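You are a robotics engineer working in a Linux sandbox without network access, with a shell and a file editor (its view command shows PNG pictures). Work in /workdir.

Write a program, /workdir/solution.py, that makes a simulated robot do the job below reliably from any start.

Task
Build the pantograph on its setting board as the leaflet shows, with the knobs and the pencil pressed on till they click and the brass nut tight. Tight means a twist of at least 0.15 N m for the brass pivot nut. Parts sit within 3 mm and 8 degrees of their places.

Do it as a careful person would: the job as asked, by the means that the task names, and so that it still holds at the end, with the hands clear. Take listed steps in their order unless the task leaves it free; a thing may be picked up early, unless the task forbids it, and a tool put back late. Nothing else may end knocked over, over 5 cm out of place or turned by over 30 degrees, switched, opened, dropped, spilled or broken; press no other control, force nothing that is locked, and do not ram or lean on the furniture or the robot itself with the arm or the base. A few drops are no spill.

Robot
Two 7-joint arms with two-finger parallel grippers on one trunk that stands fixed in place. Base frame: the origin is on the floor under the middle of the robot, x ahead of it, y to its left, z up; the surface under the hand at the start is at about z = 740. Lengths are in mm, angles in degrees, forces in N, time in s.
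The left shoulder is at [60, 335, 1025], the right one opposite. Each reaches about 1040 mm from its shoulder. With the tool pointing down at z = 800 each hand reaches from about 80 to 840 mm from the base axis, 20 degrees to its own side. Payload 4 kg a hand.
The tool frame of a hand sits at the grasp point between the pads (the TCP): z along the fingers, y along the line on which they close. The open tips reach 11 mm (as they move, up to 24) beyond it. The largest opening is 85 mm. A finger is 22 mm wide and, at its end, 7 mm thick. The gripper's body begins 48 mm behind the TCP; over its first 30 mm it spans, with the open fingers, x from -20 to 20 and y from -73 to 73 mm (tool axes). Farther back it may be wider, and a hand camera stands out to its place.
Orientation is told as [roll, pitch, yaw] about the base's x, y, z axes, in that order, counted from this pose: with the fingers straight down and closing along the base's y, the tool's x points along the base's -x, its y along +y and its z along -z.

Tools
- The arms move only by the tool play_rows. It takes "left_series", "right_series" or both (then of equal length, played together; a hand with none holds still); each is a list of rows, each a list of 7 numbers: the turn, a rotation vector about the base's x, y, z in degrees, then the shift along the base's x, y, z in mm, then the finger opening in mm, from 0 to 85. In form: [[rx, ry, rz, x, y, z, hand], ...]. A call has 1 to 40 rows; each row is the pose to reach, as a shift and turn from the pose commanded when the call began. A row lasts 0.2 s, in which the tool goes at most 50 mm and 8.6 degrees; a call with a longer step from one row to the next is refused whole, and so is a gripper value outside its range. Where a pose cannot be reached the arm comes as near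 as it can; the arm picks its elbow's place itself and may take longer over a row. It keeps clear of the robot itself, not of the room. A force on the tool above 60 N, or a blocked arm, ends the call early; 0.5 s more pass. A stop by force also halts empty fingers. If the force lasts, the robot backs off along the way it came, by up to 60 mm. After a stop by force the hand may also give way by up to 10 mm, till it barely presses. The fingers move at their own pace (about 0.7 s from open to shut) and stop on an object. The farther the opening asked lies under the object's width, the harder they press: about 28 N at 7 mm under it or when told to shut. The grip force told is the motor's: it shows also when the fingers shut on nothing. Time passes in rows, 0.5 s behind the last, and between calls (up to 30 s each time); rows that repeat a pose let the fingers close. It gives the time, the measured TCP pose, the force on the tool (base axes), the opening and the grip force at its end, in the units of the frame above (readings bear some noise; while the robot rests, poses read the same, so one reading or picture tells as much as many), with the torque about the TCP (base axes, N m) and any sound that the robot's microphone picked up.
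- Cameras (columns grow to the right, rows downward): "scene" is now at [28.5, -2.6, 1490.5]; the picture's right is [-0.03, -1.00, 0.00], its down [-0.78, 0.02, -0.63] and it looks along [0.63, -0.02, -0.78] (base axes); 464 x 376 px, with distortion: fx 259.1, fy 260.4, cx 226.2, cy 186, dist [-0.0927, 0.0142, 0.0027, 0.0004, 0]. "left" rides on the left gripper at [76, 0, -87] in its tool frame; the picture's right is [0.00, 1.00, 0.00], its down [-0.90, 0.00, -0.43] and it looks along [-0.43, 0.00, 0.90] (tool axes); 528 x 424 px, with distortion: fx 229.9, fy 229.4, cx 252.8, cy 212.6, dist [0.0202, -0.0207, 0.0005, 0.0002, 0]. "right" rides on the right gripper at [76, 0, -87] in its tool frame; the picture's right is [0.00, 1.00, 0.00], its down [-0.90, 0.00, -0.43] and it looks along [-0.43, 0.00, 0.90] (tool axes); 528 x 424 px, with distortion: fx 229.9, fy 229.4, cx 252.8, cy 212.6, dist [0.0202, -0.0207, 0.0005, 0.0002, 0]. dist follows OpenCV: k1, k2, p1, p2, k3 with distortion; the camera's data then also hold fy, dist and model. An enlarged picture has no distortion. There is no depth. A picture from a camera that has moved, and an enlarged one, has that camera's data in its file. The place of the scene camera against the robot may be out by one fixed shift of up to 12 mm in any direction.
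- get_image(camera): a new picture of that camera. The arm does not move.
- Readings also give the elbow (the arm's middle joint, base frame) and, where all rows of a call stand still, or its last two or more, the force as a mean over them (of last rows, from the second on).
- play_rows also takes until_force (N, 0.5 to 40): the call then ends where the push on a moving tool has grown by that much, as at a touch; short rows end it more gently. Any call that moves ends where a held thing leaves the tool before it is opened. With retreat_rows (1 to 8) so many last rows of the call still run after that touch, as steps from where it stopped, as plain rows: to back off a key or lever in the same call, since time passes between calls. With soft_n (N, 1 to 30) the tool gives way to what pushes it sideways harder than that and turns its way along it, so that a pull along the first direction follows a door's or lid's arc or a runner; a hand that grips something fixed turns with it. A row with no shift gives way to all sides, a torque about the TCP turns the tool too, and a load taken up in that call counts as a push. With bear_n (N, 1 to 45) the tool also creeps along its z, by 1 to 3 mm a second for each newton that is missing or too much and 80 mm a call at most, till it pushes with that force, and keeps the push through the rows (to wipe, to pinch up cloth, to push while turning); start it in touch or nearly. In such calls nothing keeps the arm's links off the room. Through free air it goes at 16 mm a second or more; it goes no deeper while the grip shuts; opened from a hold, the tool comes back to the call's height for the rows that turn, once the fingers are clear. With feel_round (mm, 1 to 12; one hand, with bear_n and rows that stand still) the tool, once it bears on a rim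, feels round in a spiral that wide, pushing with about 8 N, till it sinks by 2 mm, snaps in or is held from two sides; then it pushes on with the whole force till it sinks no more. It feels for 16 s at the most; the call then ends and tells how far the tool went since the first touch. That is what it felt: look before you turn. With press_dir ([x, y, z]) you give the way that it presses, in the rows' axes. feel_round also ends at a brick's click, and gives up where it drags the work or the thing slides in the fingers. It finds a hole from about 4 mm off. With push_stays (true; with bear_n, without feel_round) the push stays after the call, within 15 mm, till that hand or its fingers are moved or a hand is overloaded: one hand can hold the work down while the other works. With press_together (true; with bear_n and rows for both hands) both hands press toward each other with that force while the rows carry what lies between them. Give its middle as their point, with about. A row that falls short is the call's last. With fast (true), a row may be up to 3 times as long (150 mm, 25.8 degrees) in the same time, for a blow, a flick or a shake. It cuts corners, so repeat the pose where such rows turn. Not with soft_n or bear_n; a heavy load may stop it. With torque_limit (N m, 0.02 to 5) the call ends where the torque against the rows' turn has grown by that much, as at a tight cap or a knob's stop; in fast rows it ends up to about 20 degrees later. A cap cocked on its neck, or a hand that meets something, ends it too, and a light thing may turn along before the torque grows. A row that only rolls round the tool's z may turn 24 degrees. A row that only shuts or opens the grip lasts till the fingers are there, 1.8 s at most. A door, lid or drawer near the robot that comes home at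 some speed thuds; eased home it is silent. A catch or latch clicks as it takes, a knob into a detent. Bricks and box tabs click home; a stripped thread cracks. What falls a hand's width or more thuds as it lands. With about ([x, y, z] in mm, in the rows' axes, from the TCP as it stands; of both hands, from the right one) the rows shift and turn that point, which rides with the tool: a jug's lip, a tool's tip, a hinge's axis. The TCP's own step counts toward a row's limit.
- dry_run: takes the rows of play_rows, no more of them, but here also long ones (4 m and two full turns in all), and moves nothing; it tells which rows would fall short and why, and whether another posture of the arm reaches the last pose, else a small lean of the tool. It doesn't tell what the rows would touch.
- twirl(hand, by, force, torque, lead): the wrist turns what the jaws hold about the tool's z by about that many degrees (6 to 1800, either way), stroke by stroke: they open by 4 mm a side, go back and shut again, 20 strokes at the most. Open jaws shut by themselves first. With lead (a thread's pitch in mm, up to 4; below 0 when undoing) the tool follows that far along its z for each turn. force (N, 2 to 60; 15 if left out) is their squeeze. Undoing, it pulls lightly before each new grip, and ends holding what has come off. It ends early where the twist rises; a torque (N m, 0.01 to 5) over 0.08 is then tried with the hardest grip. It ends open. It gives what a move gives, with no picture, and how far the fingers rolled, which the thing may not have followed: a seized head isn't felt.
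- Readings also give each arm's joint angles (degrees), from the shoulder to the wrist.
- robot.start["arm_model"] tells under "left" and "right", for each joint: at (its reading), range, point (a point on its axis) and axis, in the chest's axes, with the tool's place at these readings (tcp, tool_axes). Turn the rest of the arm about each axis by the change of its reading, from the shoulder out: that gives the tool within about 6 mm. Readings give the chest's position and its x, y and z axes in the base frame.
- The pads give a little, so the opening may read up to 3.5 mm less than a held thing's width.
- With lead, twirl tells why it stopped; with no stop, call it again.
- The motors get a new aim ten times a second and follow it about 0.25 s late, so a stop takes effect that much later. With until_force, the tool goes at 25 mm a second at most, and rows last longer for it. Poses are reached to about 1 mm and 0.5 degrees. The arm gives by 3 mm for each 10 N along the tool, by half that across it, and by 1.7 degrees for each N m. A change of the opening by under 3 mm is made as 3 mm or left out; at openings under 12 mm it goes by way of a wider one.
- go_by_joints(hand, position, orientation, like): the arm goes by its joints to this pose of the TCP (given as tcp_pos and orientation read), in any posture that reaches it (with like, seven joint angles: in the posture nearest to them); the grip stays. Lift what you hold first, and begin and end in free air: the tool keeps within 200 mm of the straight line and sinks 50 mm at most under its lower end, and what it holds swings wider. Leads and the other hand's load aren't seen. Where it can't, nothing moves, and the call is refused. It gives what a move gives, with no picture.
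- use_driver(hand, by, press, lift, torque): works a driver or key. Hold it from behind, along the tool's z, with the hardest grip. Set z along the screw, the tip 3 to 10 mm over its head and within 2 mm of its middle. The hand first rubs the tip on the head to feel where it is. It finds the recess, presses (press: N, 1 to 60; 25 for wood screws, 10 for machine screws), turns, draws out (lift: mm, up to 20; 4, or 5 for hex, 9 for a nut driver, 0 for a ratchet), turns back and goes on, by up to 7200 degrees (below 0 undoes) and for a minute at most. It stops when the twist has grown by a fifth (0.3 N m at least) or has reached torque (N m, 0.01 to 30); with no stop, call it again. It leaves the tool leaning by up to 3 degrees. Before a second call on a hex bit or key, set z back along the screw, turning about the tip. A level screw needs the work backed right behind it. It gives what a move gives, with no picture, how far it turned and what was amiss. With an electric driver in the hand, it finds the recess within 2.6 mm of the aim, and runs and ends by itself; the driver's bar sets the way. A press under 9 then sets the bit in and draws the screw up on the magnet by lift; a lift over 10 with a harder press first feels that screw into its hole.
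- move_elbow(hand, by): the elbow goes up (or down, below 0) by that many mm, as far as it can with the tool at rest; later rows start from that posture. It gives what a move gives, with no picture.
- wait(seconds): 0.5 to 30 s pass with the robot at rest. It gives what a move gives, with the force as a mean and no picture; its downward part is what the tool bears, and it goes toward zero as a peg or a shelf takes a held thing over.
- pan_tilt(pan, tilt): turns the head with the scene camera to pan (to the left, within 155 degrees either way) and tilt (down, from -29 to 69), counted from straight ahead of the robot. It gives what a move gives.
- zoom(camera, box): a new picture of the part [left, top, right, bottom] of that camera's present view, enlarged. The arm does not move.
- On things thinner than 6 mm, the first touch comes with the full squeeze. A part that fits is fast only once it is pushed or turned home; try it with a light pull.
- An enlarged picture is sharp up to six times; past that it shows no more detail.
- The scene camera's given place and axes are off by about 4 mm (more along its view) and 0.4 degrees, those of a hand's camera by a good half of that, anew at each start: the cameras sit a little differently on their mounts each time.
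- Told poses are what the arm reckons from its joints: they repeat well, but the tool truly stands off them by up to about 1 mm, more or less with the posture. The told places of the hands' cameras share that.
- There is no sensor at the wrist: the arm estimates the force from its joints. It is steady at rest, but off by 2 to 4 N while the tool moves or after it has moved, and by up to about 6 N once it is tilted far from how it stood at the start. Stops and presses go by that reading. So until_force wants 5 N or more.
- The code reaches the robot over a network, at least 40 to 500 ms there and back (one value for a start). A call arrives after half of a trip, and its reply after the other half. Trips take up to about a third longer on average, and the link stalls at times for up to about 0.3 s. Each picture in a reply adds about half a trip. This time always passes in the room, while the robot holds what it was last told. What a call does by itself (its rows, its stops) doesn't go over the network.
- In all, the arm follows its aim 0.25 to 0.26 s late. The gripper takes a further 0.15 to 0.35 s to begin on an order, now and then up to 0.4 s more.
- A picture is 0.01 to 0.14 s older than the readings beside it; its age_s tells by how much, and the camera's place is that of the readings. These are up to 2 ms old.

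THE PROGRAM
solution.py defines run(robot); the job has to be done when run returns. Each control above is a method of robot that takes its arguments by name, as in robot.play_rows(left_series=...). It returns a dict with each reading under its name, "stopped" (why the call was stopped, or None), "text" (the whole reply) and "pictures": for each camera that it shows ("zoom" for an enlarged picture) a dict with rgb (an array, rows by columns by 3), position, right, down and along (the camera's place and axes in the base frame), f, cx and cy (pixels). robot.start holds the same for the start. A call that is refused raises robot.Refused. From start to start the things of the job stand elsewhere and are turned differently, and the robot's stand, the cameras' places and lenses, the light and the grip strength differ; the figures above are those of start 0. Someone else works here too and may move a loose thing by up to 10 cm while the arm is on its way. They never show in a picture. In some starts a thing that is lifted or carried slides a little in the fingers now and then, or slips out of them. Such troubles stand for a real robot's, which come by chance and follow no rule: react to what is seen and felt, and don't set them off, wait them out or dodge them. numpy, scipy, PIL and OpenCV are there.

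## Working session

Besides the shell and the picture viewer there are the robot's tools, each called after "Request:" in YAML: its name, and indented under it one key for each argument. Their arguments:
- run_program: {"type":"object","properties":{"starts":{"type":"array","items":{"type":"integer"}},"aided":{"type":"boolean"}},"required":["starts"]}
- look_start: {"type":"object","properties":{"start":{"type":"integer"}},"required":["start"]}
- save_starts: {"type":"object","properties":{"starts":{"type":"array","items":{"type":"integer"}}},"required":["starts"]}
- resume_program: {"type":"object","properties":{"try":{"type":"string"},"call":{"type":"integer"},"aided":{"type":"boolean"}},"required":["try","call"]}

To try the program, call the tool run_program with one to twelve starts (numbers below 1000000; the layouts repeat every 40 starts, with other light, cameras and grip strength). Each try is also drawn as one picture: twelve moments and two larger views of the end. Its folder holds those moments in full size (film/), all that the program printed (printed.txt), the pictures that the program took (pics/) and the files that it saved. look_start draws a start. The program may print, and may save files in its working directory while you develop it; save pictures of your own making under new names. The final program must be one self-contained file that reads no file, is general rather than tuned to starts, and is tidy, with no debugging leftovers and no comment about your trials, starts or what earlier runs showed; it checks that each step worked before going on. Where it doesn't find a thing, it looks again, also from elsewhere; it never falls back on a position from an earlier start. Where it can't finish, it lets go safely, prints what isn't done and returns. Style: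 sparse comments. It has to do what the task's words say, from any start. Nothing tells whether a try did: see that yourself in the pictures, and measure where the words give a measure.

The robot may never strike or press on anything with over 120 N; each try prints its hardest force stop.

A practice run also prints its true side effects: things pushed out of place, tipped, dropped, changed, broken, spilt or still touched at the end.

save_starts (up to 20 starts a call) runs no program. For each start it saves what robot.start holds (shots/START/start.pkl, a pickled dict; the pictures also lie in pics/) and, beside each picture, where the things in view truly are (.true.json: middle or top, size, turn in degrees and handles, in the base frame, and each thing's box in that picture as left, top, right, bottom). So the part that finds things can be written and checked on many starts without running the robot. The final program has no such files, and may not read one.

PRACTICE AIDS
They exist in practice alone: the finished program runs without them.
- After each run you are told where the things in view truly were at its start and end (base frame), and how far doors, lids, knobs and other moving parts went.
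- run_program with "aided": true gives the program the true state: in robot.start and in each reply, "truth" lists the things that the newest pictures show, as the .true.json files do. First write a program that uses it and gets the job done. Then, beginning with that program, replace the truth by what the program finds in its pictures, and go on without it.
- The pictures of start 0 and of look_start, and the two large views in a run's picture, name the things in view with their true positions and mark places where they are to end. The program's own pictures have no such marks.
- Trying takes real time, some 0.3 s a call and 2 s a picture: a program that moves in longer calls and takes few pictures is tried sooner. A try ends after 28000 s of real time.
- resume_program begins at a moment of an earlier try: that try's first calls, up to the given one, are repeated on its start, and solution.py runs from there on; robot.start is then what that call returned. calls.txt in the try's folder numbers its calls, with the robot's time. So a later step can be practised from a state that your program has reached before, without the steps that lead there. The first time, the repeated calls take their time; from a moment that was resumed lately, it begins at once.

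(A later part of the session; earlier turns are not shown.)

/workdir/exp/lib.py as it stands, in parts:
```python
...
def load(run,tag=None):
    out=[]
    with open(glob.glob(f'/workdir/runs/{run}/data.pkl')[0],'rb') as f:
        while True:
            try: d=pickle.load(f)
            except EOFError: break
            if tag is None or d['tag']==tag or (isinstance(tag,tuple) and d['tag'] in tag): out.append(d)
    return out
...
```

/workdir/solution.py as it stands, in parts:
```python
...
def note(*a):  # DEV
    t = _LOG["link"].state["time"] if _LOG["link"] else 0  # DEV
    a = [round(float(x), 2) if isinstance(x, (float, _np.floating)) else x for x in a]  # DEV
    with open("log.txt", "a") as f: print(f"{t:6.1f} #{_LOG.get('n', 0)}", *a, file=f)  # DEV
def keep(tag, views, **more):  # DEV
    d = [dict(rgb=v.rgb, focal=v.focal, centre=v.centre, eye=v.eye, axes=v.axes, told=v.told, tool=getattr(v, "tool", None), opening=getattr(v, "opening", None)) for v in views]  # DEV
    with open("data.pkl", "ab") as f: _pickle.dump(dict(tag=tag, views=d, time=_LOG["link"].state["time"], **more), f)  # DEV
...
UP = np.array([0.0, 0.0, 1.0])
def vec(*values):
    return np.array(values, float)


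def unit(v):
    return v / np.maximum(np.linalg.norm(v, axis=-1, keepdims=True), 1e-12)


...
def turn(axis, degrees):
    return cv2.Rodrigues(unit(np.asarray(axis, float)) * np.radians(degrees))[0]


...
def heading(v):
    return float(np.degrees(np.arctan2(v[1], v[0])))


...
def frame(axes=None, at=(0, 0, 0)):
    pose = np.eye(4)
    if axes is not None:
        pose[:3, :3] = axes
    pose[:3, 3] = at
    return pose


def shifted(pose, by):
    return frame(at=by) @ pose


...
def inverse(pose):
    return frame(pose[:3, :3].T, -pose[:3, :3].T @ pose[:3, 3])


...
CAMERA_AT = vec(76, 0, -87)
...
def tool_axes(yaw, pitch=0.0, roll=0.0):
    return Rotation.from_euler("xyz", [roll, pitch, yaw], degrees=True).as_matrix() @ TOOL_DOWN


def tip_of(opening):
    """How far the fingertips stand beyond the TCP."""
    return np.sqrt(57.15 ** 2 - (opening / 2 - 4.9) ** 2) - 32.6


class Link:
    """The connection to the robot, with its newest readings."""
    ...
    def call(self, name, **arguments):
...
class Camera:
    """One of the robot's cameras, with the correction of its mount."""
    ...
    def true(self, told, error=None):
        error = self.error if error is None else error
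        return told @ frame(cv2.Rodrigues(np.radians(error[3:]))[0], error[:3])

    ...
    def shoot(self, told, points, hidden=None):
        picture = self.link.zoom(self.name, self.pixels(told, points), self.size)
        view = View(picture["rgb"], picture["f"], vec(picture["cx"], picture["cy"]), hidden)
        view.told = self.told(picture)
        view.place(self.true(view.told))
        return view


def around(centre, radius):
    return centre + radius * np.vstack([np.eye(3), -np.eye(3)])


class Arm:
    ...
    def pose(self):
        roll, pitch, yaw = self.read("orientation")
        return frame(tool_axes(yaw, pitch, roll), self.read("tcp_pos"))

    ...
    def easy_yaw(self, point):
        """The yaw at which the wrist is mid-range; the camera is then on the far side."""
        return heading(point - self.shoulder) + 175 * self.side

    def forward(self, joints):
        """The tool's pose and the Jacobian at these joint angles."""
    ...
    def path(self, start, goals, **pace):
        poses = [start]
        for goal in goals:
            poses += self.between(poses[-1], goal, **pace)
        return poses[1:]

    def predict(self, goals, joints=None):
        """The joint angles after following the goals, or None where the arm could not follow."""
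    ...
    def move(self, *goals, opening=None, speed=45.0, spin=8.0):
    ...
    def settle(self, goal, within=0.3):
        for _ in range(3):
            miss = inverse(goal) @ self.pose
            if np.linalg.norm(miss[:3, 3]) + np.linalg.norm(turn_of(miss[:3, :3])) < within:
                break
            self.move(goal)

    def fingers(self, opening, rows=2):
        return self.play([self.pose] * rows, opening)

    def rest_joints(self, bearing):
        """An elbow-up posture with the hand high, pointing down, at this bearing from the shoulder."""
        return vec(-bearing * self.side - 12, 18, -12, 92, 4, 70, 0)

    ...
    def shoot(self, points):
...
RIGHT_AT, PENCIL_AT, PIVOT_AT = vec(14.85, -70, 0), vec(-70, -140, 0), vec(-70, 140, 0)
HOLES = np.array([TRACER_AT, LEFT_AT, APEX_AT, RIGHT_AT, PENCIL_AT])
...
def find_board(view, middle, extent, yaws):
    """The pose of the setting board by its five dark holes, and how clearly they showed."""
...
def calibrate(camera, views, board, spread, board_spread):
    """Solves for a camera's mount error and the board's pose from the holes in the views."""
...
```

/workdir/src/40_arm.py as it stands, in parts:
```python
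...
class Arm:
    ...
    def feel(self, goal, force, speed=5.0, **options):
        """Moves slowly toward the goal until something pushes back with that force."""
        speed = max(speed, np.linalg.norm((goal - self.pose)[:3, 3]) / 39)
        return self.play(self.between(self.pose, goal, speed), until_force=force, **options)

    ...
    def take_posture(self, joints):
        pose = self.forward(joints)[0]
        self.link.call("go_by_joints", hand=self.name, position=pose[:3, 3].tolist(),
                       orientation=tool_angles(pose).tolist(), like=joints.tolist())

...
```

```bash
cd /workdir; cat src/50_board.py src/55_world.py; cat exp/e3.py; cat exp/lib.py
```

```text
# The kit, in the frame of the setting board: origin at the middle of its top, x away from the robot.
BOARD_TOP = 772.0
TRAY, TABLE = -20.0, -32.0
TRACER_AT, LEFT_AT, APEX_AT = vec(-70, 0, 0), vec(14.85, 70, 0), vec(99.7, 0, 0)
RIGHT_AT, PENCIL_AT, PIVOT_AT = vec(14.85, -70, 0), vec(-70, -140, 0), vec(-70, 140, 0)
HOLES = np.array([TRACER_AT, LEFT_AT, APEX_AT, RIGHT_AT, PENCIL_AT])
HOLE_RADIUS = 6.3


def level_pose(x, y, z, yaw):
    return frame(turn(UP, yaw), (x, y, z))


def top_down(view, xs, ys, z):
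    """The picture laid out on a level plane, rows along x, and where it holds."""
    grid = np.stack([*np.meshgrid(xs, ys, indexing="ij"), np.full((len(xs), len(ys)), z)], -1)
    pixels = view.project(grid)
    return view.sample(view.rgb, pixels).astype(np.float32), ((pixels > 0) & (pixels < view.size - 1)).all(-1)


def find_board(view, middle, extent, yaws):
    """How clearly the setting board's five dark holes show, and its pose by them."""
    xs, ys = (np.arange(-extent - 160, extent + 161) + m for m in middle[:2])
    image, valid = top_down(view, xs, ys, middle[2])
    grey = cv2.GaussianBlur(np.log(image.mean(2) + 10), (0, 0), 1.8)
    rim = np.min([np.roll(grey, np.round(c[:2] * 11.5).astype(int), (0, 1)) for c in circle(12)], 0)
    spots = np.clip(rim - grey, 0, 0.6) * cv2.erode(valid.astype(np.uint8), np.ones((25, 25)))
    spots = cv2.GaussianBlur(spots, (0, 0), 1.5)
    count = 2 * extent + 1
    best = (0.0, None)
    for yaw in yaws:
        corners = np.round(HOLES @ turn(UP, yaw).T).astype(int) + 160
        score = np.mean([spots[i:i + count, j:j + count] for i, j, _ in corners], 0) / 0.6
        i, j = np.unravel_index(score.argmax(), score.shape)
        if score[i, j] > best[0]:
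            best = (score[i, j], level_pose(xs[160 + i], ys[160 + j], middle[2], yaw))
    return best


def hole_pixel(view, centre, radius=HOLE_RADIUS, widths=(2.0, 1.2, 0.7, 0.4, 0.4)):
    """Where a level hole's middle shows, found from its rim, or None."""
    centre = np.array(centre, float)
    for width in widths:
        points, tangents = ring(centre, radius, radius / 7)
        if view.shows(points).mean() < 0.9:
            return None
        pixels, normals = view.normals(points, tangents)
        offset, weight = view.nearest_edges(pixels, normals, max(width * view.scale(centre), 0.9))
        design = np.column_stack([normals, np.ones(len(points))]) * np.sqrt(weight)[:, None]
        step = np.linalg.solve(design.T @ design + 0.1 * np.eye(3), design.T @ (offset * np.sqrt(weight)))
        centre = view.on_level(view.project(centre) + step[:2], centre[2])
    return view.project(centre) if weight.mean() > 0.4 else None


def calibrate(camera, views, spread, board_spread):
    """Corrects a camera's mount, and the place of the base in the board's frame, by the holes in the views."""
    seen = []
    for view in views:
        score, rough = find_board(view, np.zeros(3), 26, np.arange(-2, 2.1))
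        for hole in HOLES if score > 0.3 else ():
            pixel = hole_pixel(view, apply(rough, hole))
            if pixel is not None:
                seen.append((view, hole, pixel))
    if len(seen) < 2.5 * len(views):
        raise Trouble("the holes of the setting board do not show")
    base = camera.base
    slack = np.r_[[spread] * 3, [spread / 8] * 3, board_spread]

    def misses(values):
        camera.error, camera.base = values[:6], level_pose(*values[6:]) @ base
        for view in views:
            camera.place(view)
        off = [(view.project(hole) - pixel) / view.scale(hole) / 0.3 for view, hole, pixel in seen]
        return np.r_[np.ravel(off), values / slack]

    fit = least_squares(misses, np.zeros(10), loss="soft_l1")
    misses(fit.x)
    note("cal", camera.name, len(seen), fit.x, inverse(camera.base)[:3, 3], np.sqrt(np.mean(fit.fun[:-10] ** 2)) * 0.3)  # DEV


def fixed_boxes():
    """The tray with its furniture, as (x0, x1, y0, y1, top)."""
    boxes = [(-180, 130, -420, 420, TRAY), (-120, 120, -175, 175, 0),
             (-135, 85, 360, 390, -2), (89, 111, -311, -289, 36)]
    for side in (-1, 1):
        boxes += [(x - 4, x + 4, side * y - 19, side * y + 19, -8)
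                  for x, y in ((-110, 225), (60, 225), (-60, 290), (10, 290))]
        boxes += [(x - 14, x + 14, side * 170 - 14, side * 170 + 14, -10) for x in (-115, 115)]
    return np.array(boxes + [(x - 3, x + 3, -388, -382, -15) for x in np.linspace(-135, 95, 5)], float)


FIXED = fixed_boxes()
WELLS = [(x, 375, 6.5, -18) for x in (-115, -55, 5, 65)] + [(100, -300, 4, -19)]
WELLS += [(x, y, HOLE_RADIUS, -16) for x, y, _ in HOLES]
HOLDER_AT = vec(100, -300, 36)
REST_AT = PENCIL_AT + 0.27 * (RIGHT_AT - PENCIL_AT)
SKIN_OF_HAND = np.vstack([box_points(low, high, 11) for low, high in HAND_BOXES])


class Part:
    """A part of the kit. While it is rough, only its whereabouts are known."""

    def __init__(self, name, shape, pose=None):
        self.name, self.shape, self.pose = name, shape, pose
        self.rough, self.mounted = True, False
        self.quality = 0.0

    @property
    def at(self):
        return self.pose[:3, 3]

    @property
    def tilt(self):
        return angle(self.pose[:3, 2], UP)


class Ground:
    """A map of heights over the table, with all parts on it but one."""

    CORNER, CELLS = vec(-420, -800), (900, 1600)

    def __init__(self, parts, without=None):
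        self.heights = np.full(self.CELLS, TABLE, np.float32)
        for x0, x1, y0, y1, top in FIXED:
            (i0, j0), (i1, j1) = self.cells(np.array([[x0, y0], [x1, y1]])).T
            np.maximum(self.heights[i0:i1, j0:j1], top, out=self.heights[i0:i1, j0:j1])
        for x, y, radius, bottom in WELLS:
            cv2.circle(self.heights, self.cells(vec(x, y))[::-1].tolist(), int(radius), bottom, -1)
        # The leaflet leans back from somewhere behind the tray.
        (i0, j0), (_, j1) = self.cells(np.array([[134, -260], [134, 260]])).T
        self.heights[i0:, j0:j1] = np.minimum(TABLE + 15 + 1.7 * np.arange(self.CELLS[0] - i0), 245)[:, None]
        self.add(apply(level_pose(*REST_AT, heading(RIGHT_AT - PENCIL_AT)), box_points((-9, -9, 0), (9, 9, 20), 2)))
        self.add(POST.skin + PIVOT_AT + POST.half * UP)
        for part in parts:
            if part is without or part.pose is None:
                continue
            if part.rough and isinstance(part.shape, Turned) and part.shape is not PENCIL:
                radius = part.shape.reach + 5
                self.add(np.vstack([ring(part.at + (part.shape.reach + 8) * UP, r)[0] for r in np.arange(1, radius)]))
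            else:
                self.add(apply(part.pose, part.shape.skin))
        self.grown = {}

    def cells(self, points):
        index = np.round(points[..., :2] - self.CORNER).astype(int)
        return np.moveaxis(np.clip(index, 0, np.array(self.CELLS) - 1), -1, 0)

    def add(self, points):
        for step in ((0, 0, 0), (0.6, 0.6, 0), (-0.6, 0.6, 0), (0.6, -0.6, 0), (-0.6, -0.6, 0)):
            np.maximum.at(self.heights, tuple(self.cells(points + step)), points[:, 2].astype(np.float32))

    def over(self, points, margin=0):
        """How high the points are over all that stands within the margin of them."""
        if margin not in self.grown:
            disc = cv2.getStructuringElement(cv2.MORPH_ELLIPSE if margin < 6 else cv2.MORPH_RECT, (2 * margin + 1,) * 2)
            self.grown[margin] = cv2.dilate(self.heights, disc)
        return points[..., 2] - self.grown[margin][tuple(self.cells(points))]

    def squeeze(self, tool, openings):
        """A price for how little room the gripper has at a pose; infinite where it would touch."""
        if self.over(apply(tool, SKIN_OF_HAND), 10).min() < 6:
            return np.inf
        fingers = apply(tool, np.vstack([skin_of_fingers(round(w)) for w in openings]))
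        for margin, price in ((5, 0.0), (3, 1.0), (2, 3.0), (1, 7.0)):
            if self.over(fingers, margin).min() > 1.0:
                return price
        return np.inf

    def open_spots(self):
        """Level places on the tray and the board, as (point, distance to the nearest edge)."""
        level = cv2.morphologyEx(self.heights, cv2.MORPH_GRADIENT, np.ones((3, 3))) < 0.5
        room = cv2.distanceTransform(level.astype(np.uint8), cv2.DIST_L2, 3)
        grid = np.stack(np.meshgrid(np.arange(-170, 121, 10.0), np.arange(-410, 411, 10.0)), -1).reshape(-1, 2)
        index = tuple(self.cells(grid))
        return [(vec(*xy, z), float(r)) for xy, z, r in zip(grid, self.heights[index], room[index])
                if r > 19 and (abs(z) < 0.1 or abs(z - TRAY) < 0.1)]


@functools.lru_cache(maxsize=None)
def skin_of_fingers(opening):
    boxes = finger_boxes(opening)
    points = np.vstack([box_points(low, high, 3 if high[2] > tip_of(opening) - 1 else 6) for low, high in boxes])
    return points[points[:, 2] > -50]


def route(arm, ground, start, goal, opening, load=None):
    """Waypoints up, across and down, as low as is safe. The load is given as points in the tool frame."""
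    points = np.vstack([skin_of_fingers(round(opening))[::3], SKIN_OF_HAND[::2]] + ([] if load is None else [load]))
    for rise in (0, 15, 30, 45, 60, 80, 100, 130, 170, 220):
        height = max(start[2, 3], goal[2, 3]) + rise
        first, last = (shifted(pose, (height - pose[2, 3]) * UP) for pose in (start, goal))
        if rise == 0 and np.linalg.norm((goal - start)[:2, 3]) > 10 and all(
                ground.over(apply(p, points), 12).min() > 14 for p in [start] + arm.between(start, goal, 15, 5)):
            return [goal]
        if all(ground.over(apply(p, points), 12).min() > 12 for p in [first] + arm.between(first, last, 15, 5)):
            return [p for p, end in ((first, start), (last, goal)) if p[2, 3] > end[2, 3] + 1] + [goal]
    raise Trouble("there is no free way")

def eye_pose(arm, target, distance, sideways, lean, yaw_off=0, ahead=0):
    yaw = arm.easy_yaw(target) + yaw_off
    bearing = turn(UP, heading(target - arm.shoulder))
    axes = turn(bearing[:, 1], -lean) @ tool_axes(yaw)
    eye = target + distance * bearing @ unit(vec(np.tan(np.radians(ahead)), np.tan(np.radians(sideways)), 1))
    return frame(axes, eye - axes @ CAMERA_AT)

def run(robot):
    link = Link(robot); arms = [Arm(link, n) for n in ("left", "right")]
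    scene = Camera(link, "scene")
    for a in arms:
        a.go_to_posture(a.rest_joints(45 * a.side)); note(a.name, a.joints, a.pose[:3, 3])
    r = link.call("pan_tilt", pan=0, tilt=52)
    r = link.call("get_image", camera="scene")
    told = Camera.told(r["pictures"]["scene"])
    T = {(t['name'], tuple(t['centre'])): t for t in robot.start['truth'] + r['truth']}
    v = scene.shoot(told, np.array([[x, y, 772.] for x in (400, 880) for y in (-360, 360)]))
    score, board = find_board(v, vec(640, 0), 220, np.arange(-25, 25.1, 1.0))
    note("board", score, board[:3, 3], heading(board[:3, 0]), [t['centre'] for t in T.values() if t['name'] == 'setting board'])
    keep("board", [v])
    sv = scene.shoot(told, apply(board, [[x, y, 0] for x in (-130, 130) for y in (-190, 190)]))
    sides = [scene.shoot(told, apply(board, [[x, s * y, -25] for x in (-240, 240) for y in (120, 540)])) for s in (1, -1)]
    for a in arms:
        a.move(a.pose, opening=85)
        mid = apply(board, vec(5, -30, 0))
        vs = []
        for dist, side, lean, yo, ah in ((290, 20 * a.side, 20, 0, 0), (290, -20 * a.side, 20, 0, -5), (270, 0, 20, 75, -10), (270, 0, 20, -75, -10), (270, 0, 45, 0, -25), (280, 0, 25, -150 * a.side, -45)):
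            g = eye_pose(a, mid, dist, side, lean, yo, ah)
            j = a.predict([g])
            if j is None: note("skip", a.name, dist, side, lean, yo); continue
            a.move(g); note(a.name, g[:3, 3], a.joints, a.joints - j)
            vs.append(a.shoot(apply(board, np.vstack([around(h, 14) for h in HOLES]))))
        a.board = calibrate(a.camera, vs, board, 2.5, [20, 20, 1.5, 2])
        keep("cal", vs, arm=a.name, board=a.board)
        a.move(shifted(a.pose, (-100, 100 * a.side, 80)))
        a.go_to_posture(a.rest_joints(0))
        for t in [t for t in T.values() if any(k in t['name'] for k in (('glide', 'tracer') if a.side > 0 else ('knob', 'nut', 'collared')))]:
            P = np.array(t['centre']); vs = []
            lean = np.clip((np.linalg.norm((P - a.shoulder)[:2]) - 500) / 10, 0, 30)
            for side in (-24, 24):
                g = eye_pose(a, P, 260 + (50 if 'coll' in t['name'] else 0), side, lean, 0, 12 - lean)
                if a.predict([g]) is None: note("skip", t); continue
                a.move(g); vs.append(a.shoot(around(P, 50 + (20 if 'coll' in t['name'] else 0))))
            keep("part", vs, truth=t, arm=a.name)
        vs = []
        for x in (-60, 60):
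            P = apply(a.board, vec(x, 300 * a.side, -10)); g = eye_pose(a, P, 260, 0, 20, 0, -5)
            if a.predict([g]) is None: continue
            a.move(g); vs.append(a.shoot(around(P, 130)))
        keep("tray", vs, arm=a.name, board=a.board)
        a.move(shifted(a.pose, (-100, 0, 80)))
        a.go_to_posture(a.rest_joints(45 * a.side))
    board = (arms[0].board + arms[1].board) / 2
    calibrate(scene, [sv], board, 8, [.1, .1, .1, .02])
    for v in sides: v.place(scene.true(v.told))
    keep("scene", [sv] + sides, board=board, truth=list(T.values()))
    note({k:(len(v),round(sum(v))) for k,v in _LOG["real"].items()})
import sys,pickle,time,glob
exec(''.join(open(f).read() for f in sorted(glob.glob('/workdir/src/[0-8]*.py'))))
def note(*a): print(*a)
SH={'white glide':GLIDE,'red tracer':TRACER,'pivot knob':KNOB,'brass pivot nut':NUT,'collared pencil':PENCIL}
def load(run,tag=None):
    out=[]
    with open(glob.glob(f'/workdir/runs/{run}/data.pkl')[0],'rb') as f:
        while True:
            try: d=pickle.load(f)
            except EOFError: break
            if tag is None or d['tag']==tag or (isinstance(tag,tuple) and d['tag'] in tag): out.append(d)
    return out
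def mk(d):
    hid=None
    if d['tool'] is not None:
        tt=inverse(d['tool']); eye=apply(tt,d['eye']); hid=lambda p: behind_gripper(apply(tt,p),eye,d['opening'])
    v=View(d['rgb'],d['focal'],d['centre'],hid); v.eye,v.axes,v.told,v.tool,v.opening=d['eye'],d['axes'],d['told'],d['tool'],d['opening']
    return v
def draw(v,shape,pose,half=32,size=320,text='',more=()):
    im=np.clip(255*(v.rgb/255.)**0.6,0,255).astype(np.uint8)
    c=v.project(pose[:3,3]); k=size/(2*half*v.scale(pose[:3,3]))
    im=cv2.warpAffine(im,np.float32([[k,0,size/2-k*c[0]],[0,k,size/2-k*c[1]]]),(size,size),flags=cv2.INTER_CUBIC)
    for (s,p),col in zip([(shape,pose)]+list(more),[(0,255,255),(0,255,0),(255,0,255)]*3):
        if s is None: continue
        P,T=seen_edges(v,s,p)
        for u in (v.project(P)-c)*k+size/2: cv2.circle(im,(int(round(u[0])),int(round(u[1]))),1,col,-1)
    cv2.putText(im,text,(3,12),0,0.42,(255,255,0),1)
    return im
def tile(ims,cols,path):
    ims=list(ims)
    while len(ims)%cols: ims.append(ims[0]*0)
    cv2.imwrite(path,np.vstack([np.hstack(ims[i:i+cols]) for i in range(0,len(ims),cols)])[...,::-1])
```

View /workdir/start0/pics/000_scene.png

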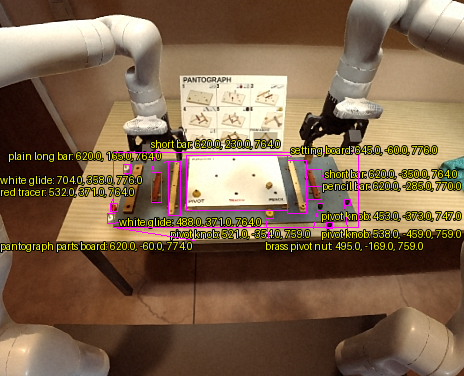

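```bash
cd /workdir; cat tools/truth.py; python3 -c "
import json
d=json.load(open('shots/0/pics/000_scene.true.json')) if __import__('os').path.exists('shots/0/pics/000_scene.true.json') else None
print(d)
"; ls shots/0 shots/0/pics; ls runs/007_start3 runs/007_start3/pics | head -70; ls view
```

```text
import json,glob,pickle,sys
for s in range(20):
    seen={}
    for c in ['scene','left','right']:
        for t in json.load(open(f'shots/{s}/pics/000_{c}.true.json'))['things']:
            seen[(t['name'],tuple(t['centre']))]=t
    st=pickle.load(open(f'shots/{s}/start.pkl','rb'))
    print('start',s,st['left_tcp_pos'],st['right_tcp_pos'],st['head pan, tilt'],st['chest position'])
    print('   ','; '.join(f"{n.split()[-1] if 'board' not in n and 'bar' not in n else n[:9]} {[int(x) for x in c]} {int(t['yaw'])}{' T%d'%t['tilt'] if t['tilt'] else ''}" for (n,c),t in sorted(seen.items())))
{'time_s': 0.0, 'things': [{'name': 'white glide', 'centre': [704.0, 358.0, 776.0], 'size': [22.0, 22.0, 48.0], 'yaw': -150.0, 'tilt': 0, 'foot_top_z': [752.0, 800.0], 'box': [123, 164, 130, 173]}, {'name': 'white glide', 'centre': [773.0, 310.0, 776.0], 'size': [22.0, 22.0, 48.0], 'yaw': -28.0, 'tilt': 0, 'foot_top_z': [752.0, 800.0]}, {'name': 'red tracer', 'centre': [532.0, 371.0, 764.0], 'size': [22.0, 22.0, 48.0], 'yaw': 73.0, 'tilt': 0, 'foot_top_z': [740.0, 789.0], 'box': [110, 203, 117, 211]}, {'name': 'white glide', 'centre': [488.0, 371.0, 764.0], 'size': [22.0, 22.0, 48.0], 'yaw': -18.0, 'tilt': 0, 'foot_top_z': [740.0, 788.0], 'box': [107, 213, 115, 223]}, {'name': 'plain long bar', 'centre': [620.0, 165.0, 764.0], 'size': [246.0, 20.0, 8.0], 'yaw': -180.0, 'tilt': 0, 'foot_top_z': [760.0, 768.0], 'box': [168, 161, 180, 215]}, {'name': 'short bar', 'centre': [620.0, 230.0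, 764.0], 'size': [136.0, 20.0, 8.0], 'yaw': -180.0, 'tilt': 0, 'foot_top_z': [760.0, 768.0], 'box': [151, 172, 161, 202]}, {'name': 'pencil bar', 'centre': [620.0, -285.0, 770.0], 'size': [246.0, 20.0, 20.0], 'yaw': -180.0, 'tilt': 0, 'foot_top_z': [760.0, 780.0], 'box': [287, 160, 306, 213]}, {'name': 'short bar', 'centre': [620.0, -350.0, 764.0], 'size': [136.0, 20.0, 8.0], 'yaw': -180.0, 'tilt': 0, 'foot_top_z': [760.0, 768.0], 'box': [306, 169, 321, 199]}, {'name': 'pivot knob', 'centre': [453.0, -373.0, 747.0], 'size': [18.0, 18.0, 14.0], 'yaw': 131.0, 'tilt': 0, 'foot_top_z': [740.0, 754.0], 'box': [326, 222, 332, 228]}, {'name': 'pivot knob', 'centre': [538.0, -459.0, 759.0], 'size': [18.0, 18.0, 14.0], 'yaw': -115.0, 'tilt': 0, 'foot_top_z': [752.0, 766.0], 'box': [344, 199, 350, 205]}, {'name': 'pivot knob', 'centre': [521.0, -354.0, 759.0], 'size': [18.0, 18.0, 14.0], 'yaw': 135.0, 'tilt': 0, 'foot_top_z': [752.0, 766.0], 'box': [317, 203, 323, 210]}, {'name': 'brass pivot nut', 'centre': [495.0, -169.0, 759.0], 'size': [28.0, 27.0, 14.0], 'yaw': 80.0, 'tilt': 0, 'foot_top_z': [752.0, 766.0], 'box': [265, 210, 273, 218]}, {'name': 'collared pencil', 'centre': [745.0, -360.0, 801.0], 'size': [14.0, 14.0, 93.0], 'yaw': -90.0, 'tilt': 0, 'foot_top_z': [755.0, 848.0]}, {'name': 'pantograph parts board', 'centre': [620.0, -60.0, 774.0], 'size': [840.0, 310.0, 68.0], 'yaw': -90.0, 'tilt': 0, 'foot_top_z': [740.0, 808.0], 'box': [113, 152, 358, 227]}, {'name': 'setting board', 'centre': [645.0, -60.0, 776.0], 'size': [350.0, 240.0, 48.0], 'yaw': -90.0, 'tilt': 0, 'foot_top_z': [752.0, 800.0], 'box': [186, 155, 287, 210]}]}
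shots/0:
pics
start.pkl

shots/0/pics:
000_left.json
000_left.png
000_left.true.json
000_right.json
000_right.png
000_right.true.json
000_scene.json
000_scene.png
000_scene.true.json
runs/007_start3:
calls.txt
data.pkl
film
film.png
log.txt
pics
printed.txt
solution.py

runs/007_start3/pics:
000_left.json
000_left.png
000_right.json
000_right.png
000_scene.json
000_scene.png
006_scene.json
006_scene.png
007_zoom.json
007_zoom.png
008_zoom.json
008_zoom.png
009_zoom.json
009_zoom.png
010_zoom.json
010_zoom.png
013_zoom.json
013_zoom.png
016_zoom.json
016_zoom.png
018_zoom.json
018_zoom.png
022_zoom.json
022_zoom.png
024_zoom.json
024_zoom.png
028_zoom.json
028_zoom.png
033_zoom.json
033_zoom.png
035_zoom.json
035_zoom.png
038_zoom.json
038_zoom.png
040_zoom.json
040_zoom.png
043_zoom.json
043_zoom.png
045_zoom.json
045_zoom.png
047_zoom.json
047_zoom.png
050_zoom.json
050_zoom.png
052_zoom.json
052_zoom.png
054_zoom.json
054_zoom.png
061_zoom.json
061_zoom.png
063_zoom.json
063_zoom.png
066_zoom.json
066_zoom.png
070_zoom.json
070_zoom.png
072_zoom.json
072_zoom.png
076_zoom.json
a.png
b.png
```

```bash
cd /workdir; ls runs/002_start0/pics | grep png; ls runs/004_start2/pics | grep png; cat runs/007_start3/log.txt | head -40; cat tools/mont.py
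```

```text
000_left.png
000_right.png
000_scene.png
001_zoom.png
002_zoom.png
003_zoom.png
004_zoom.png
005_zoom.png
006_zoom.png
007_zoom.png
008_zoom.png
000_left.png
000_right.png
000_scene.png
003_zoom.png
006_zoom.png
008_zoom.png
010_zoom.png
013_zoom.png
016_zoom.png
019_zoom.png
021_zoom.png
024_zoom.png
026_zoom.png
029_zoom.png
031_zoom.png
035_zoom.png
037_zoom.png
039_left.png
042_right.png
   8.8 #1 left [-54.2  17.8  -8.2  92.    2.8  70.1   1.2] [ 343.2  644.8 1011. ]
  16.6 #2 right [-55.1  17.9  -9.4  92.    3.1  70.    0.9] [ 344.  -645.  1010.5]
  17.8 #5 board 0.99 [599.  89. 772.] 0.0 [[595.0, 90.0, 776.0]]
  22.5 #10 left [613.92 172.18 936.86] [ -7.6  33.5 -33.1  91.6  22.5  41.   -1.3] [-0.42  0.39 -0.6  -0.36  0.53  0.25 -0.29]
  24.2 #12 left [504.66   5.31 935.95] [ 19.9  28.9 -26.8  97.   28.2  40.3 -29.5] [-0.35  0.13 -0.29 -0.33  0.07  0.42  0.  ]
  27.3 #14 left [535.04  13.48 947.25] [ 30.1  28.   -7.6  92.6  11.   40.3 -87.1] [ 1.02 -0.09  1.41 -0.01 -0.67 -0.    0.42]
  33.2 #17 left [610.79 139.17 951.63] [-11.8  37.8 -49.1  88.8  37.7  48.5  59.1] [-0.38  0.46 -0.8  -0.15  0.58  0.53 -0.39]
  36.3 #19 left [511.86 112.08 901.65] [ 23.6  23.   -1.7 135.1   1.2 -23.3   5. ] [-2.12 -0.05 -2.58  0.19 -2.14 -0.31  2.26]
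  41.8 #22 left [529.76 131.66 920.25] [-24.5  43.2 -73.4 111.   70.   47.   99.3] [ 1.25 -5.45  7.06  0.05 -5.17 -7.31  3.34]
  41.8 #23 cal left 26 [  2.13   1.31   0.28   0.07  -0.04   0.1  595.44  90.01 772.11   0.06] 0.3
  82.8 #49 right [632.61 -50.96 936.86] [  4.2  41.2 -35.8  78.7  27.9  47.9  -3.4] [-0.17 -0.23  0.02  0.39  0.2  -0.32 -0.18]
  85.3 #51 right [497.12  95.42 935.95] [ 28.2  37.  -29.4  84.3  30.5  46.4 -27. ] [ 0.51  0.42  0.95 -0.81 -1.15  0.3   0.97]
  88.3 #53 right [624.03 -18.93 951.63] [  2.   46.  -51.1  75.2  42.5  55.9  60.1] [ 0.04  0.15 -0.24 -0.11  0.17  0.09  0.2 ]
  94.7 #56 right [528.43  92.42 947.25] [ 34.6  35.8 -14.4  79.7  15.9  46.3 -88.1] [ 0.29  0.06  0.44 -0.12 -0.08  0.1   0.03]
  98.6 #58 right [521.97  -8.66 901.65] [ 68.   33.9  47.1 125.3  52.5 -30.  -54.6] [-2.56 -1.56 -4.38 -0.09 -2.68  2.51  3.81]
 104.4 #61 right [542.87 -25.   920.25] [ 49.1  28.8  25.6 101.9 149.3 -29.6   5.6] [ 4.06  0.56  5.58  0.29 -4.88 -0.82  3.73]
 104.4 #62 cal right 26 [ -1.57   1.17  -6.76  -0.07  -0.13  -0.1  594.1   90.45 772.21   0.08] 0.19
 149.4 #94 cal scene 5 [ -5.33   0.98   3.8   -0.09   0.24  -0.22 594.77  90.23 772.16   0.07] 0.04
 149.4 #94 {'go_by_joints': (6, 32), 'pan_tilt': (1, 2), 'get_image': (1, 1), 'zoom': (40, 43), 'play_rows': (46, 91)}
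import sys
from PIL import Image, ImageDraw
# mont.py out cols scale files...
out=sys.argv[1]; cols=int(sys.argv[2]); sc=float(sys.argv[3]); fs=sys.argv[4:]
ims=[Image.open(f).convert('RGB') for f in fs]
ims=[i.resize((int(i.width*sc),int(i.height*sc)),Image.LANCZOS) for i in ims]
w=max(i.width for i in ims); h=max(i.height for i in ims)
rows=(len(ims)+cols-1)//cols
M=Image.new('RGB',(w*cols,h*rows))
for k,i in enumerate(ims):
    ImageDraw.Draw(i).text((3,3),'/'.join(fs[k].split('/')[-3:]),fill=(0,255,255))
    M.paste(i,((k%cols)*w,(k//cols)*h))
M.save(out)
```

```bash
cd /workdir; python3 tools/mont.py view/a.png 4 0.9 runs/002_start0/pics/00[1-8]_zoom.png
```

```text
(no output)
```

View /workdir/view/a.png

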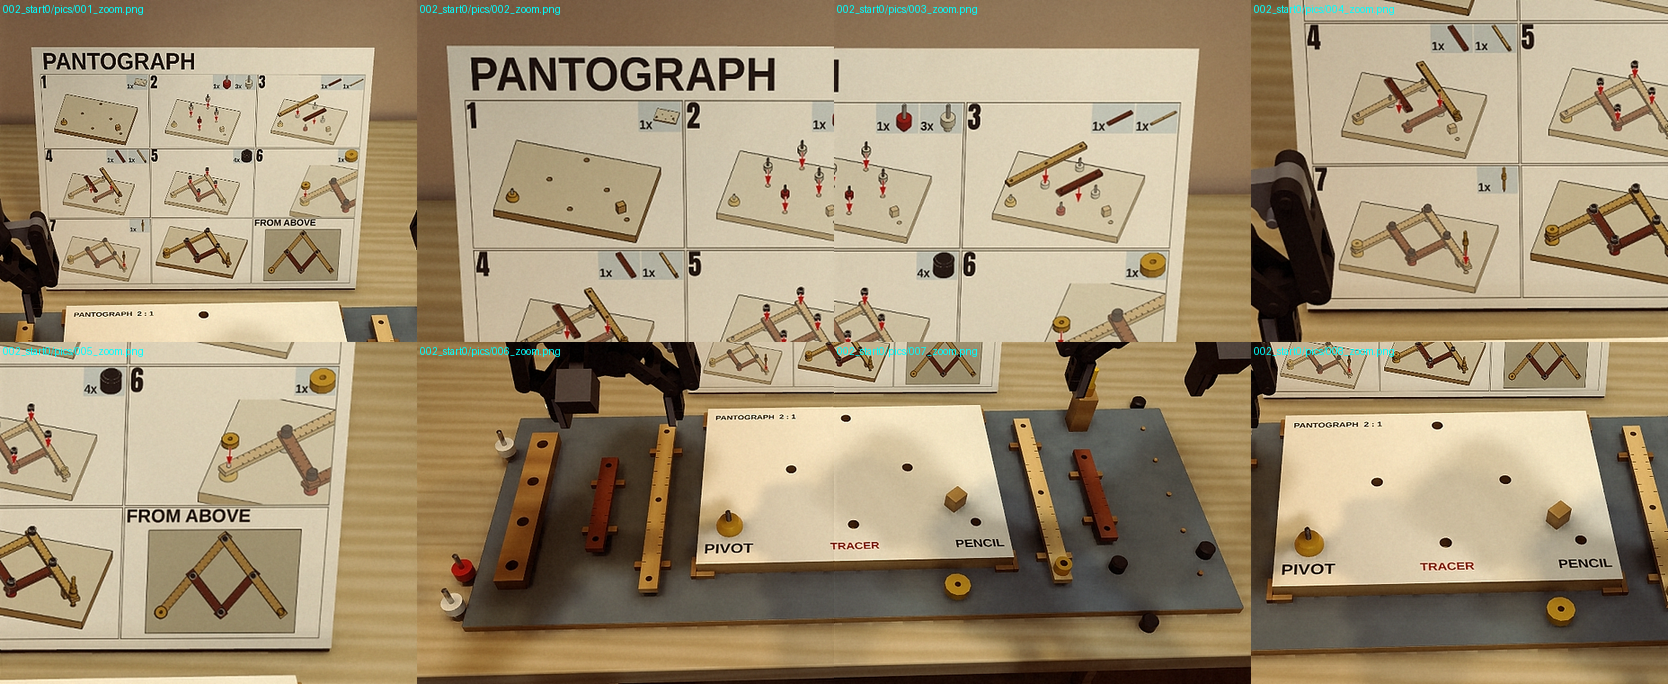

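```bash
cd /workdir; python3 - <<'E'
from PIL import Image
import numpy as np
ims=[Image.open(f'shots/{s}/pics/000_scene.png').convert('RGB').crop((0,40,464,290)) for s in range(24)]
M=Image.new('RGB',(464*4,250*6))
for k,i in enumerate(ims): M.paste(i,((k%4)*464,(k//4)*250))
M.save('view/a.png')
E
python3 -c "
import pickle
s=pickle.load(open('/workdir/shots/0/start.pkl','rb'))
print(s['arm_model']['left']['range'], list(s))"
```

```text
[[-175.0, 175.0], [-126.0, 126.0], [-175.0, 175.0], [2.0, 145.0], [-175.0, 175.0], [-117.0, 117.0], [-175.0, 175.0]] ['stopped', 'text', 'time', 'left_tcp_pos', 'left_orientation', 'left_ft_force', 'left_torque', 'left_gripper_width', 'left_grip_force', 'left_joint angles', 'left_elbow', 'right_tcp_pos', 'right_orientation', 'right_ft_force', 'right_torque', 'right_gripper_width', 'right_grip_force', 'right_joint angles', 'right_elbow', 'chest position', 'chest axes', 'head pan, tilt', 'pictures', 'arm_model']
```

View /workdir/view/a.png

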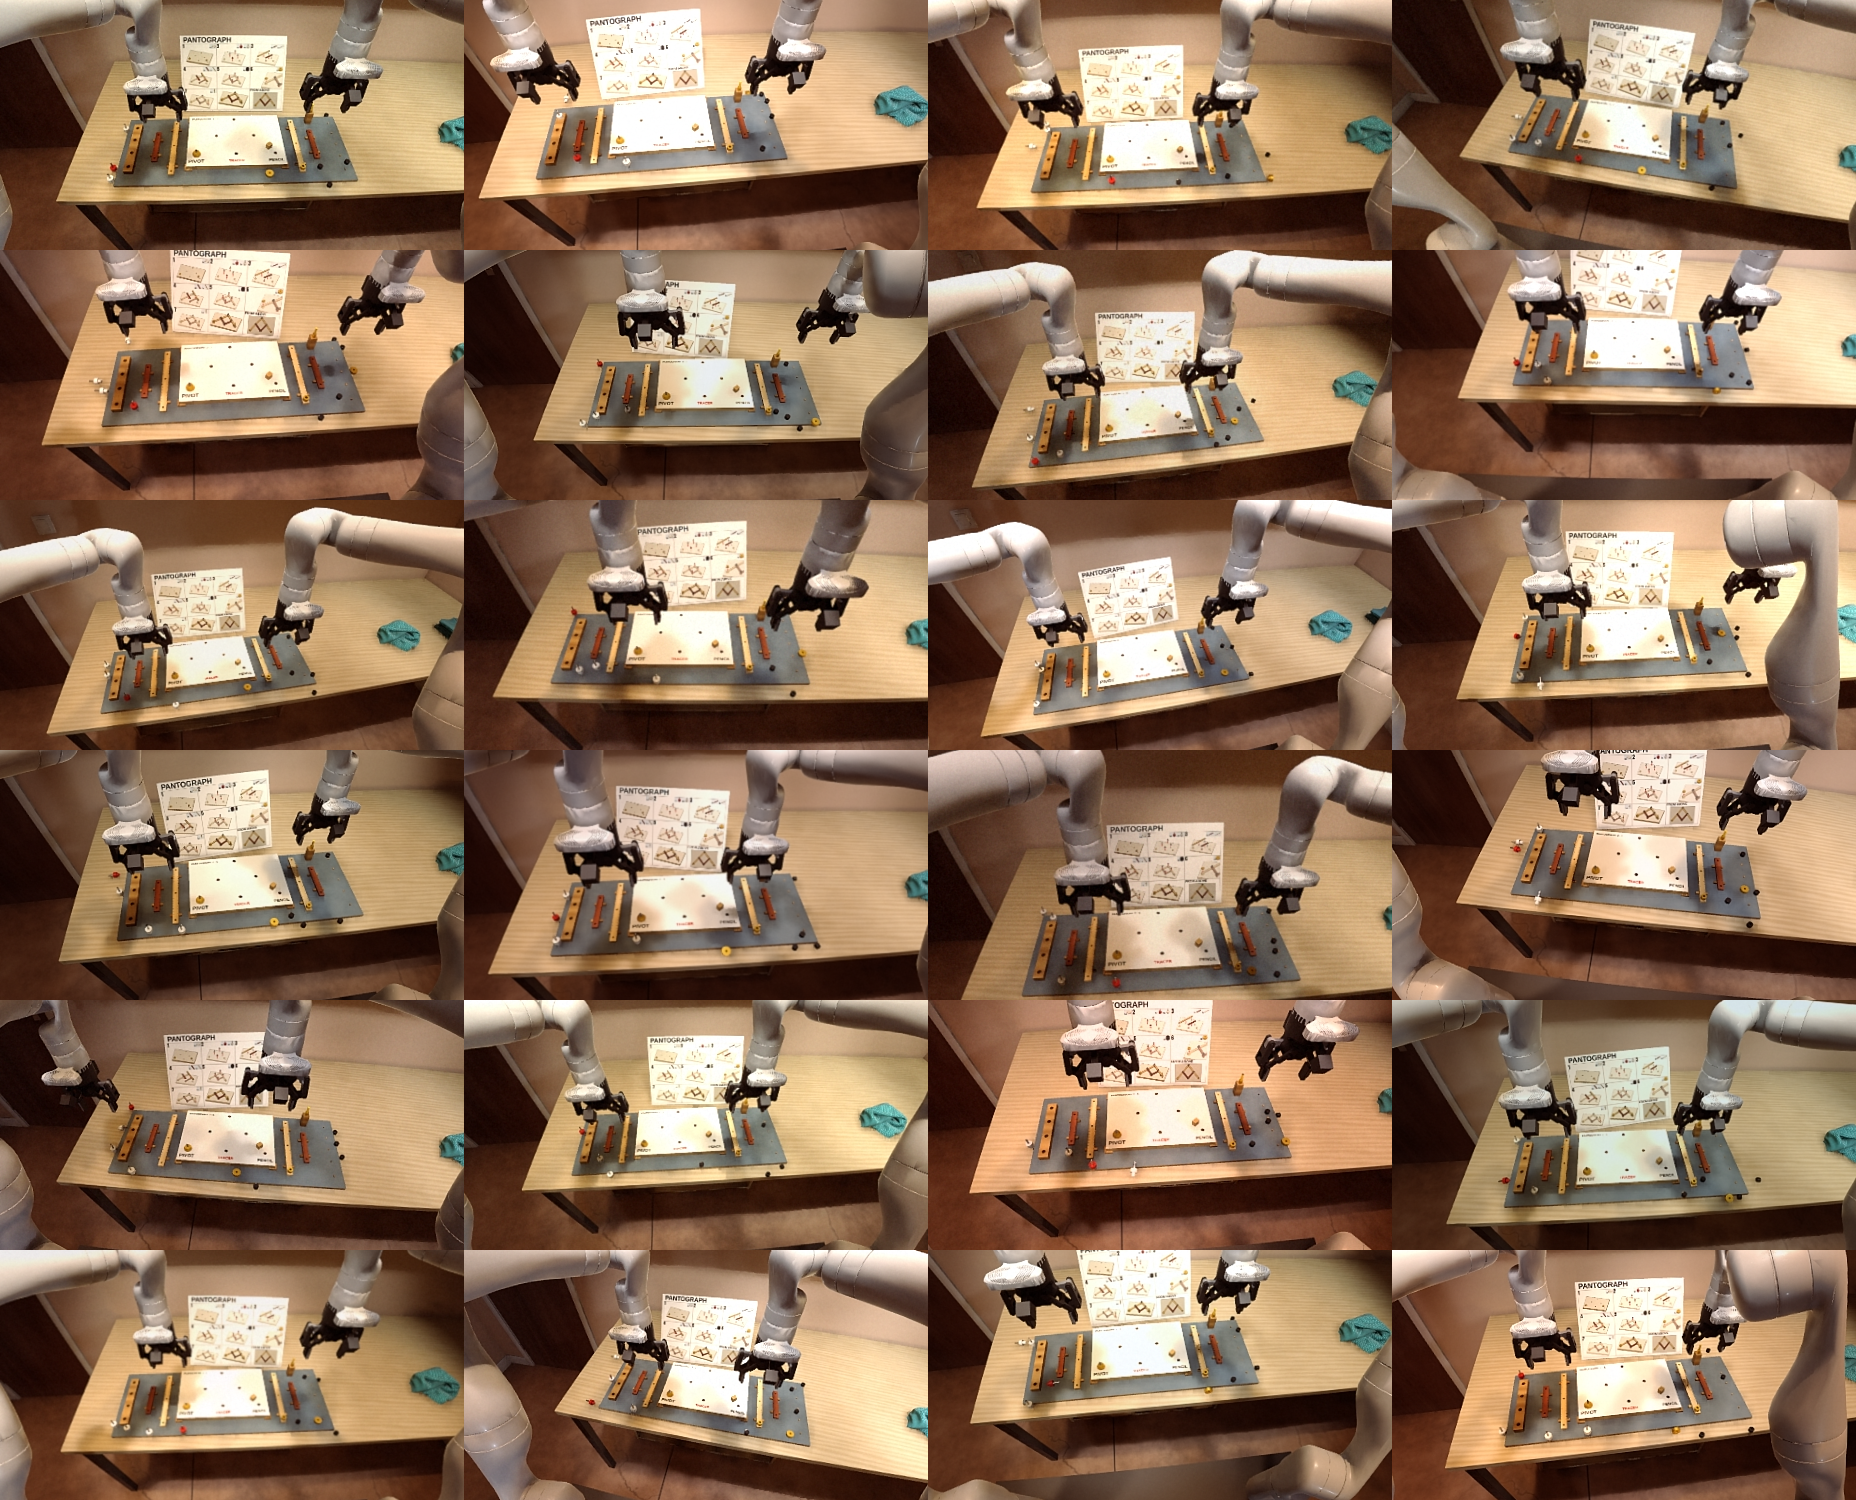

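```bash
cd /workdir; cat > tools/build.sh <<'E'
#!/bin/bash
# build.sh [dev|final] [extra file replacing the main module]
cd /workdir
if [ -n "$2" ]; then files="$(ls src/[0-8]*.py) $2"; else files="$(ls src/[0-9]*.py)"; fi
if [ "$1" = final ]; then cat $files | grep -v '# DEV$' > solution.py; else cat $files > solution.py; fi
python3 -m py_compile solution.py && wc -l solution.py
E
chmod +x tools/build.sh
cat > exp/e4.py <<'E'

def eye_pose(arm, target, distance, sideways, lean, yaw_off=0, ahead=0):
    yaw = arm.easy_yaw(target) + yaw_off
    bearing = turn(UP, heading(target - arm.shoulder))
    axes = turn(bearing[:, 1], -lean) @ tool_axes(yaw)
    eye = target + distance * bearing @ unit(vec(np.tan(np.radians(ahead)), np.tan(np.radians(sideways)), 1))
    return frame(axes, eye - axes @ CAMERA_AT)

def run(robot):
    link = Link(robot); arms = [Arm(link, n) for n in ("left", "right")]
    scene = Camera(link, "scene")
    for a in arms:
        a.take_posture(a.rest_joints(45 * a.side))
    link.call("pan_tilt", pan=0, tilt=52)
    told = Camera.told(link.call("get_image", camera="scene")["pictures"]["scene"])
    v = scene.shoot(told, np.array([[x, y, 772.] for x in (400, 880) for y in (-360, 360)]))
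    score, board = find_board(v, vec(640, 0, 772), 220, np.arange(-25, 25.1, 1.0))
    for c in (scene, arms[0].camera, arms[1].camera): c.base = inverse(board)
    for a in arms:
        a.move(a.pose, opening=85)
        vs = []
        for dist, side, lean, yo, ah in ((290, 20 * a.side, 20, 0, 0), (290, -20 * a.side, 20, 0, -5), (270, 0, 20, 75, -10), (270, 0, 20, -75, -10), (270, 0, 45, 0, -25)):
            g = eye_pose(a, vec(5, -30, 0), dist, side, lean, yo, ah)
            if a.predict([g]) is None: note("skip", a.name, dist, side, lean, yo); continue
            a.move(g)
            vs.append(a.shoot(np.vstack([around(h, 14) for h in HOLES])))
        calibrate(a.camera, vs, 2.5, [20, 20, 1.5, 2])
        keep("cal", vs, arm=a.name)
        a.move(a.base @ a.forward(a.rest_joints(0))[0]); a.take_posture(a.rest_joints(0)); note("rest", a.pose[:3,3], a.joints)
        spot = vec(-20, 0, 0)
        for w in (0, 20, 50):
            g = frame(tool_axes(a.easy_yaw(spot)), spot + 40 * UP)
            a.move(g, opening=w); a.settle(g)
            r = a.feel(shifted(g, -30 * UP), 6, speed=2)
            note("touch", w, a.width, a.pose[:3, 3], tip_of(w), a.force)
            a.move(g)
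        for name, P in ((("post", PIVOT_AT + 14 * UP), ("bar", vec(-25, 225, -8))) if a.side > 0 else (("rest", REST_AT + 10 * UP), ("socket", vec(-135, -225, 0)), ("pencil", vec(100, -300, 45)))):
            vs = []
            for side in (-35, 35):
                g = eye_pose(a, P, 200, side, 10, 0, 10)
                a.move(shifted(a.pose, 30 * UP), g, opening=85); vs.append(a.shoot(around(P, 35 if name != "bar" else 130)))
            keep(name, vs)
        a.move(a.base @ a.forward(a.rest_joints(45 * a.side))[0]); a.take_posture(a.rest_joints(45 * a.side))
    left, right = arms
    # the right hand seen by the left camera
    at = vec(-120, -60, 130)
    eye = at + vec(0, 330, 110)
    ax = tool_axes(90, -45)
    left.move(frame(tool_axes(140), at + vec(0, 350, 80)))
    g = frame(turn((1, 0, 0), -45) @ tool_axes(90), (0, 0, 0)); g[:3, 3] = eye - g[:3, :3] @ CAMERA_AT
    if left.predict([g]) is None: note("no view")
    left.move(g); note(left.joints)
    for yaw, w in ((-90, 85), (-90, 30), (-90, 6), (-180, 18), (-135, 18)):
        right.move(frame(tool_axes(yaw), at), opening=w); right.fingers(w)
        vs = [left.shoot(around(at + 20 * UP, 80))]
        if w == 18: vs.append(left.shoot(around(at + 100 * UP, 170)))
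        keep("hand", vs, other=right.pose, width=right.width)
E
tools/build.sh dev exp/e4.py
```

```text
886 solution.py
```

Request:
run_program:
  starts: [0]

```text
start 0: the program crashed; ended at 75 s after 37 calls; force stops 0; side effects: none; picture: runs/008_start0/film.png
truly, at the start (base frame, mm): white glide middle [704.0, 358.0, 776.0], turned -150.0 degrees; white glide middle [773.0, 310.0, 776.0], turned -28.0 degrees; red tracer middle [532.0, 371.0, 764.0], turned 73.0 degrees; white glide middle [488.0, 371.0, 764.0], turned -18.0 degrees; plain long bar middle [620.0, 165.0, 764.0], turned -180.0 degrees; short bar middle [620.0, 230.0, 764.0], turned -180.0 degrees; pencil bar middle [620.0, -285.0, 770.0], turned -180.0 degrees; short bar middle [620.0, -350.0, 764.0], turned -180.0 degrees; pivot knob middle [453.0, -373.0, 747.0], turned 131.0 degrees; pivot knob middle [538.0, -459.0, 759.0], turned -115.0 degrees; pivot knob middle [521.0, -354.0, 759.0], turned 135.0 degrees; brass pivot nut middle [495.0, -169.0, 759.0], turned 80.0 degrees; collared pencil middle [745.0, -360.0, 801.0], turned -90.0 degrees; pantograph parts board middle [620.0, -60.0, 774.0], turned -90.0 degrees; setting board middle [645.0, -60.0, 776.0], turned -90.0 degrees
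truly, at the end (base frame, mm): white glide middle [704.0, 358.0, 776.0], turned -150.0 degrees; white glide middle [773.0, 310.0, 776.0], turned -28.0 degrees; red tracer middle [532.0, 371.0, 764.0], turned 73.0 degrees; white glide middle [488.0, 371.0, 764.0], turned -18.0 degrees; plain long bar middle [620.0, 165.0, 764.0], turned -180.0 degrees; short bar middle [620.0, 230.0, 764.0], turned -180.0 degrees; pencil bar middle [620.0, -285.0, 770.0], turned -180.0 degrees; short bar middle [620.0, -350.0, 764.0], turned -180.0 degrees; pivot knob middle [453.0, -373.0, 747.0], turned 131.0 degrees; pivot knob middle [538.0, -459.0, 759.0], turned -115.0 degrees; pivot knob middle [521.0, -354.0, 759.0], turned 135.0 degrees; brass pivot nut middle [495.0, -169.0, 759.0], turned 80.0 degrees; collared pencil middle [745.0, -360.0, 801.0], turned -90.0 degrees; pantograph parts board middle [620.0, -60.0, 774.0], turned -90.0 degrees; setting board middle [645.0, -60.0, 776.0], turned -90.0 degrees; pantograph leaflet middle [917.0, -63.0, 873.0], turned -91.0 degrees
Traceback (most recent call last):
  File "solution.py", line 870, in run
    a.move(shifted(a.pose, 30 * UP), g, opening=85); vs.append(a.shoot(around(P, 35 if name != "bar" else 130)))
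    ~~~~~~^^^^^^^^^^^^^^^^^^^^^^^^^^^^^^^^^^^^^^^^^
  File "solution.py", line 598, in move
    raise Trouble(f"the {self.name} arm fell short")
<run_path>.Trouble: the left arm fell short
```

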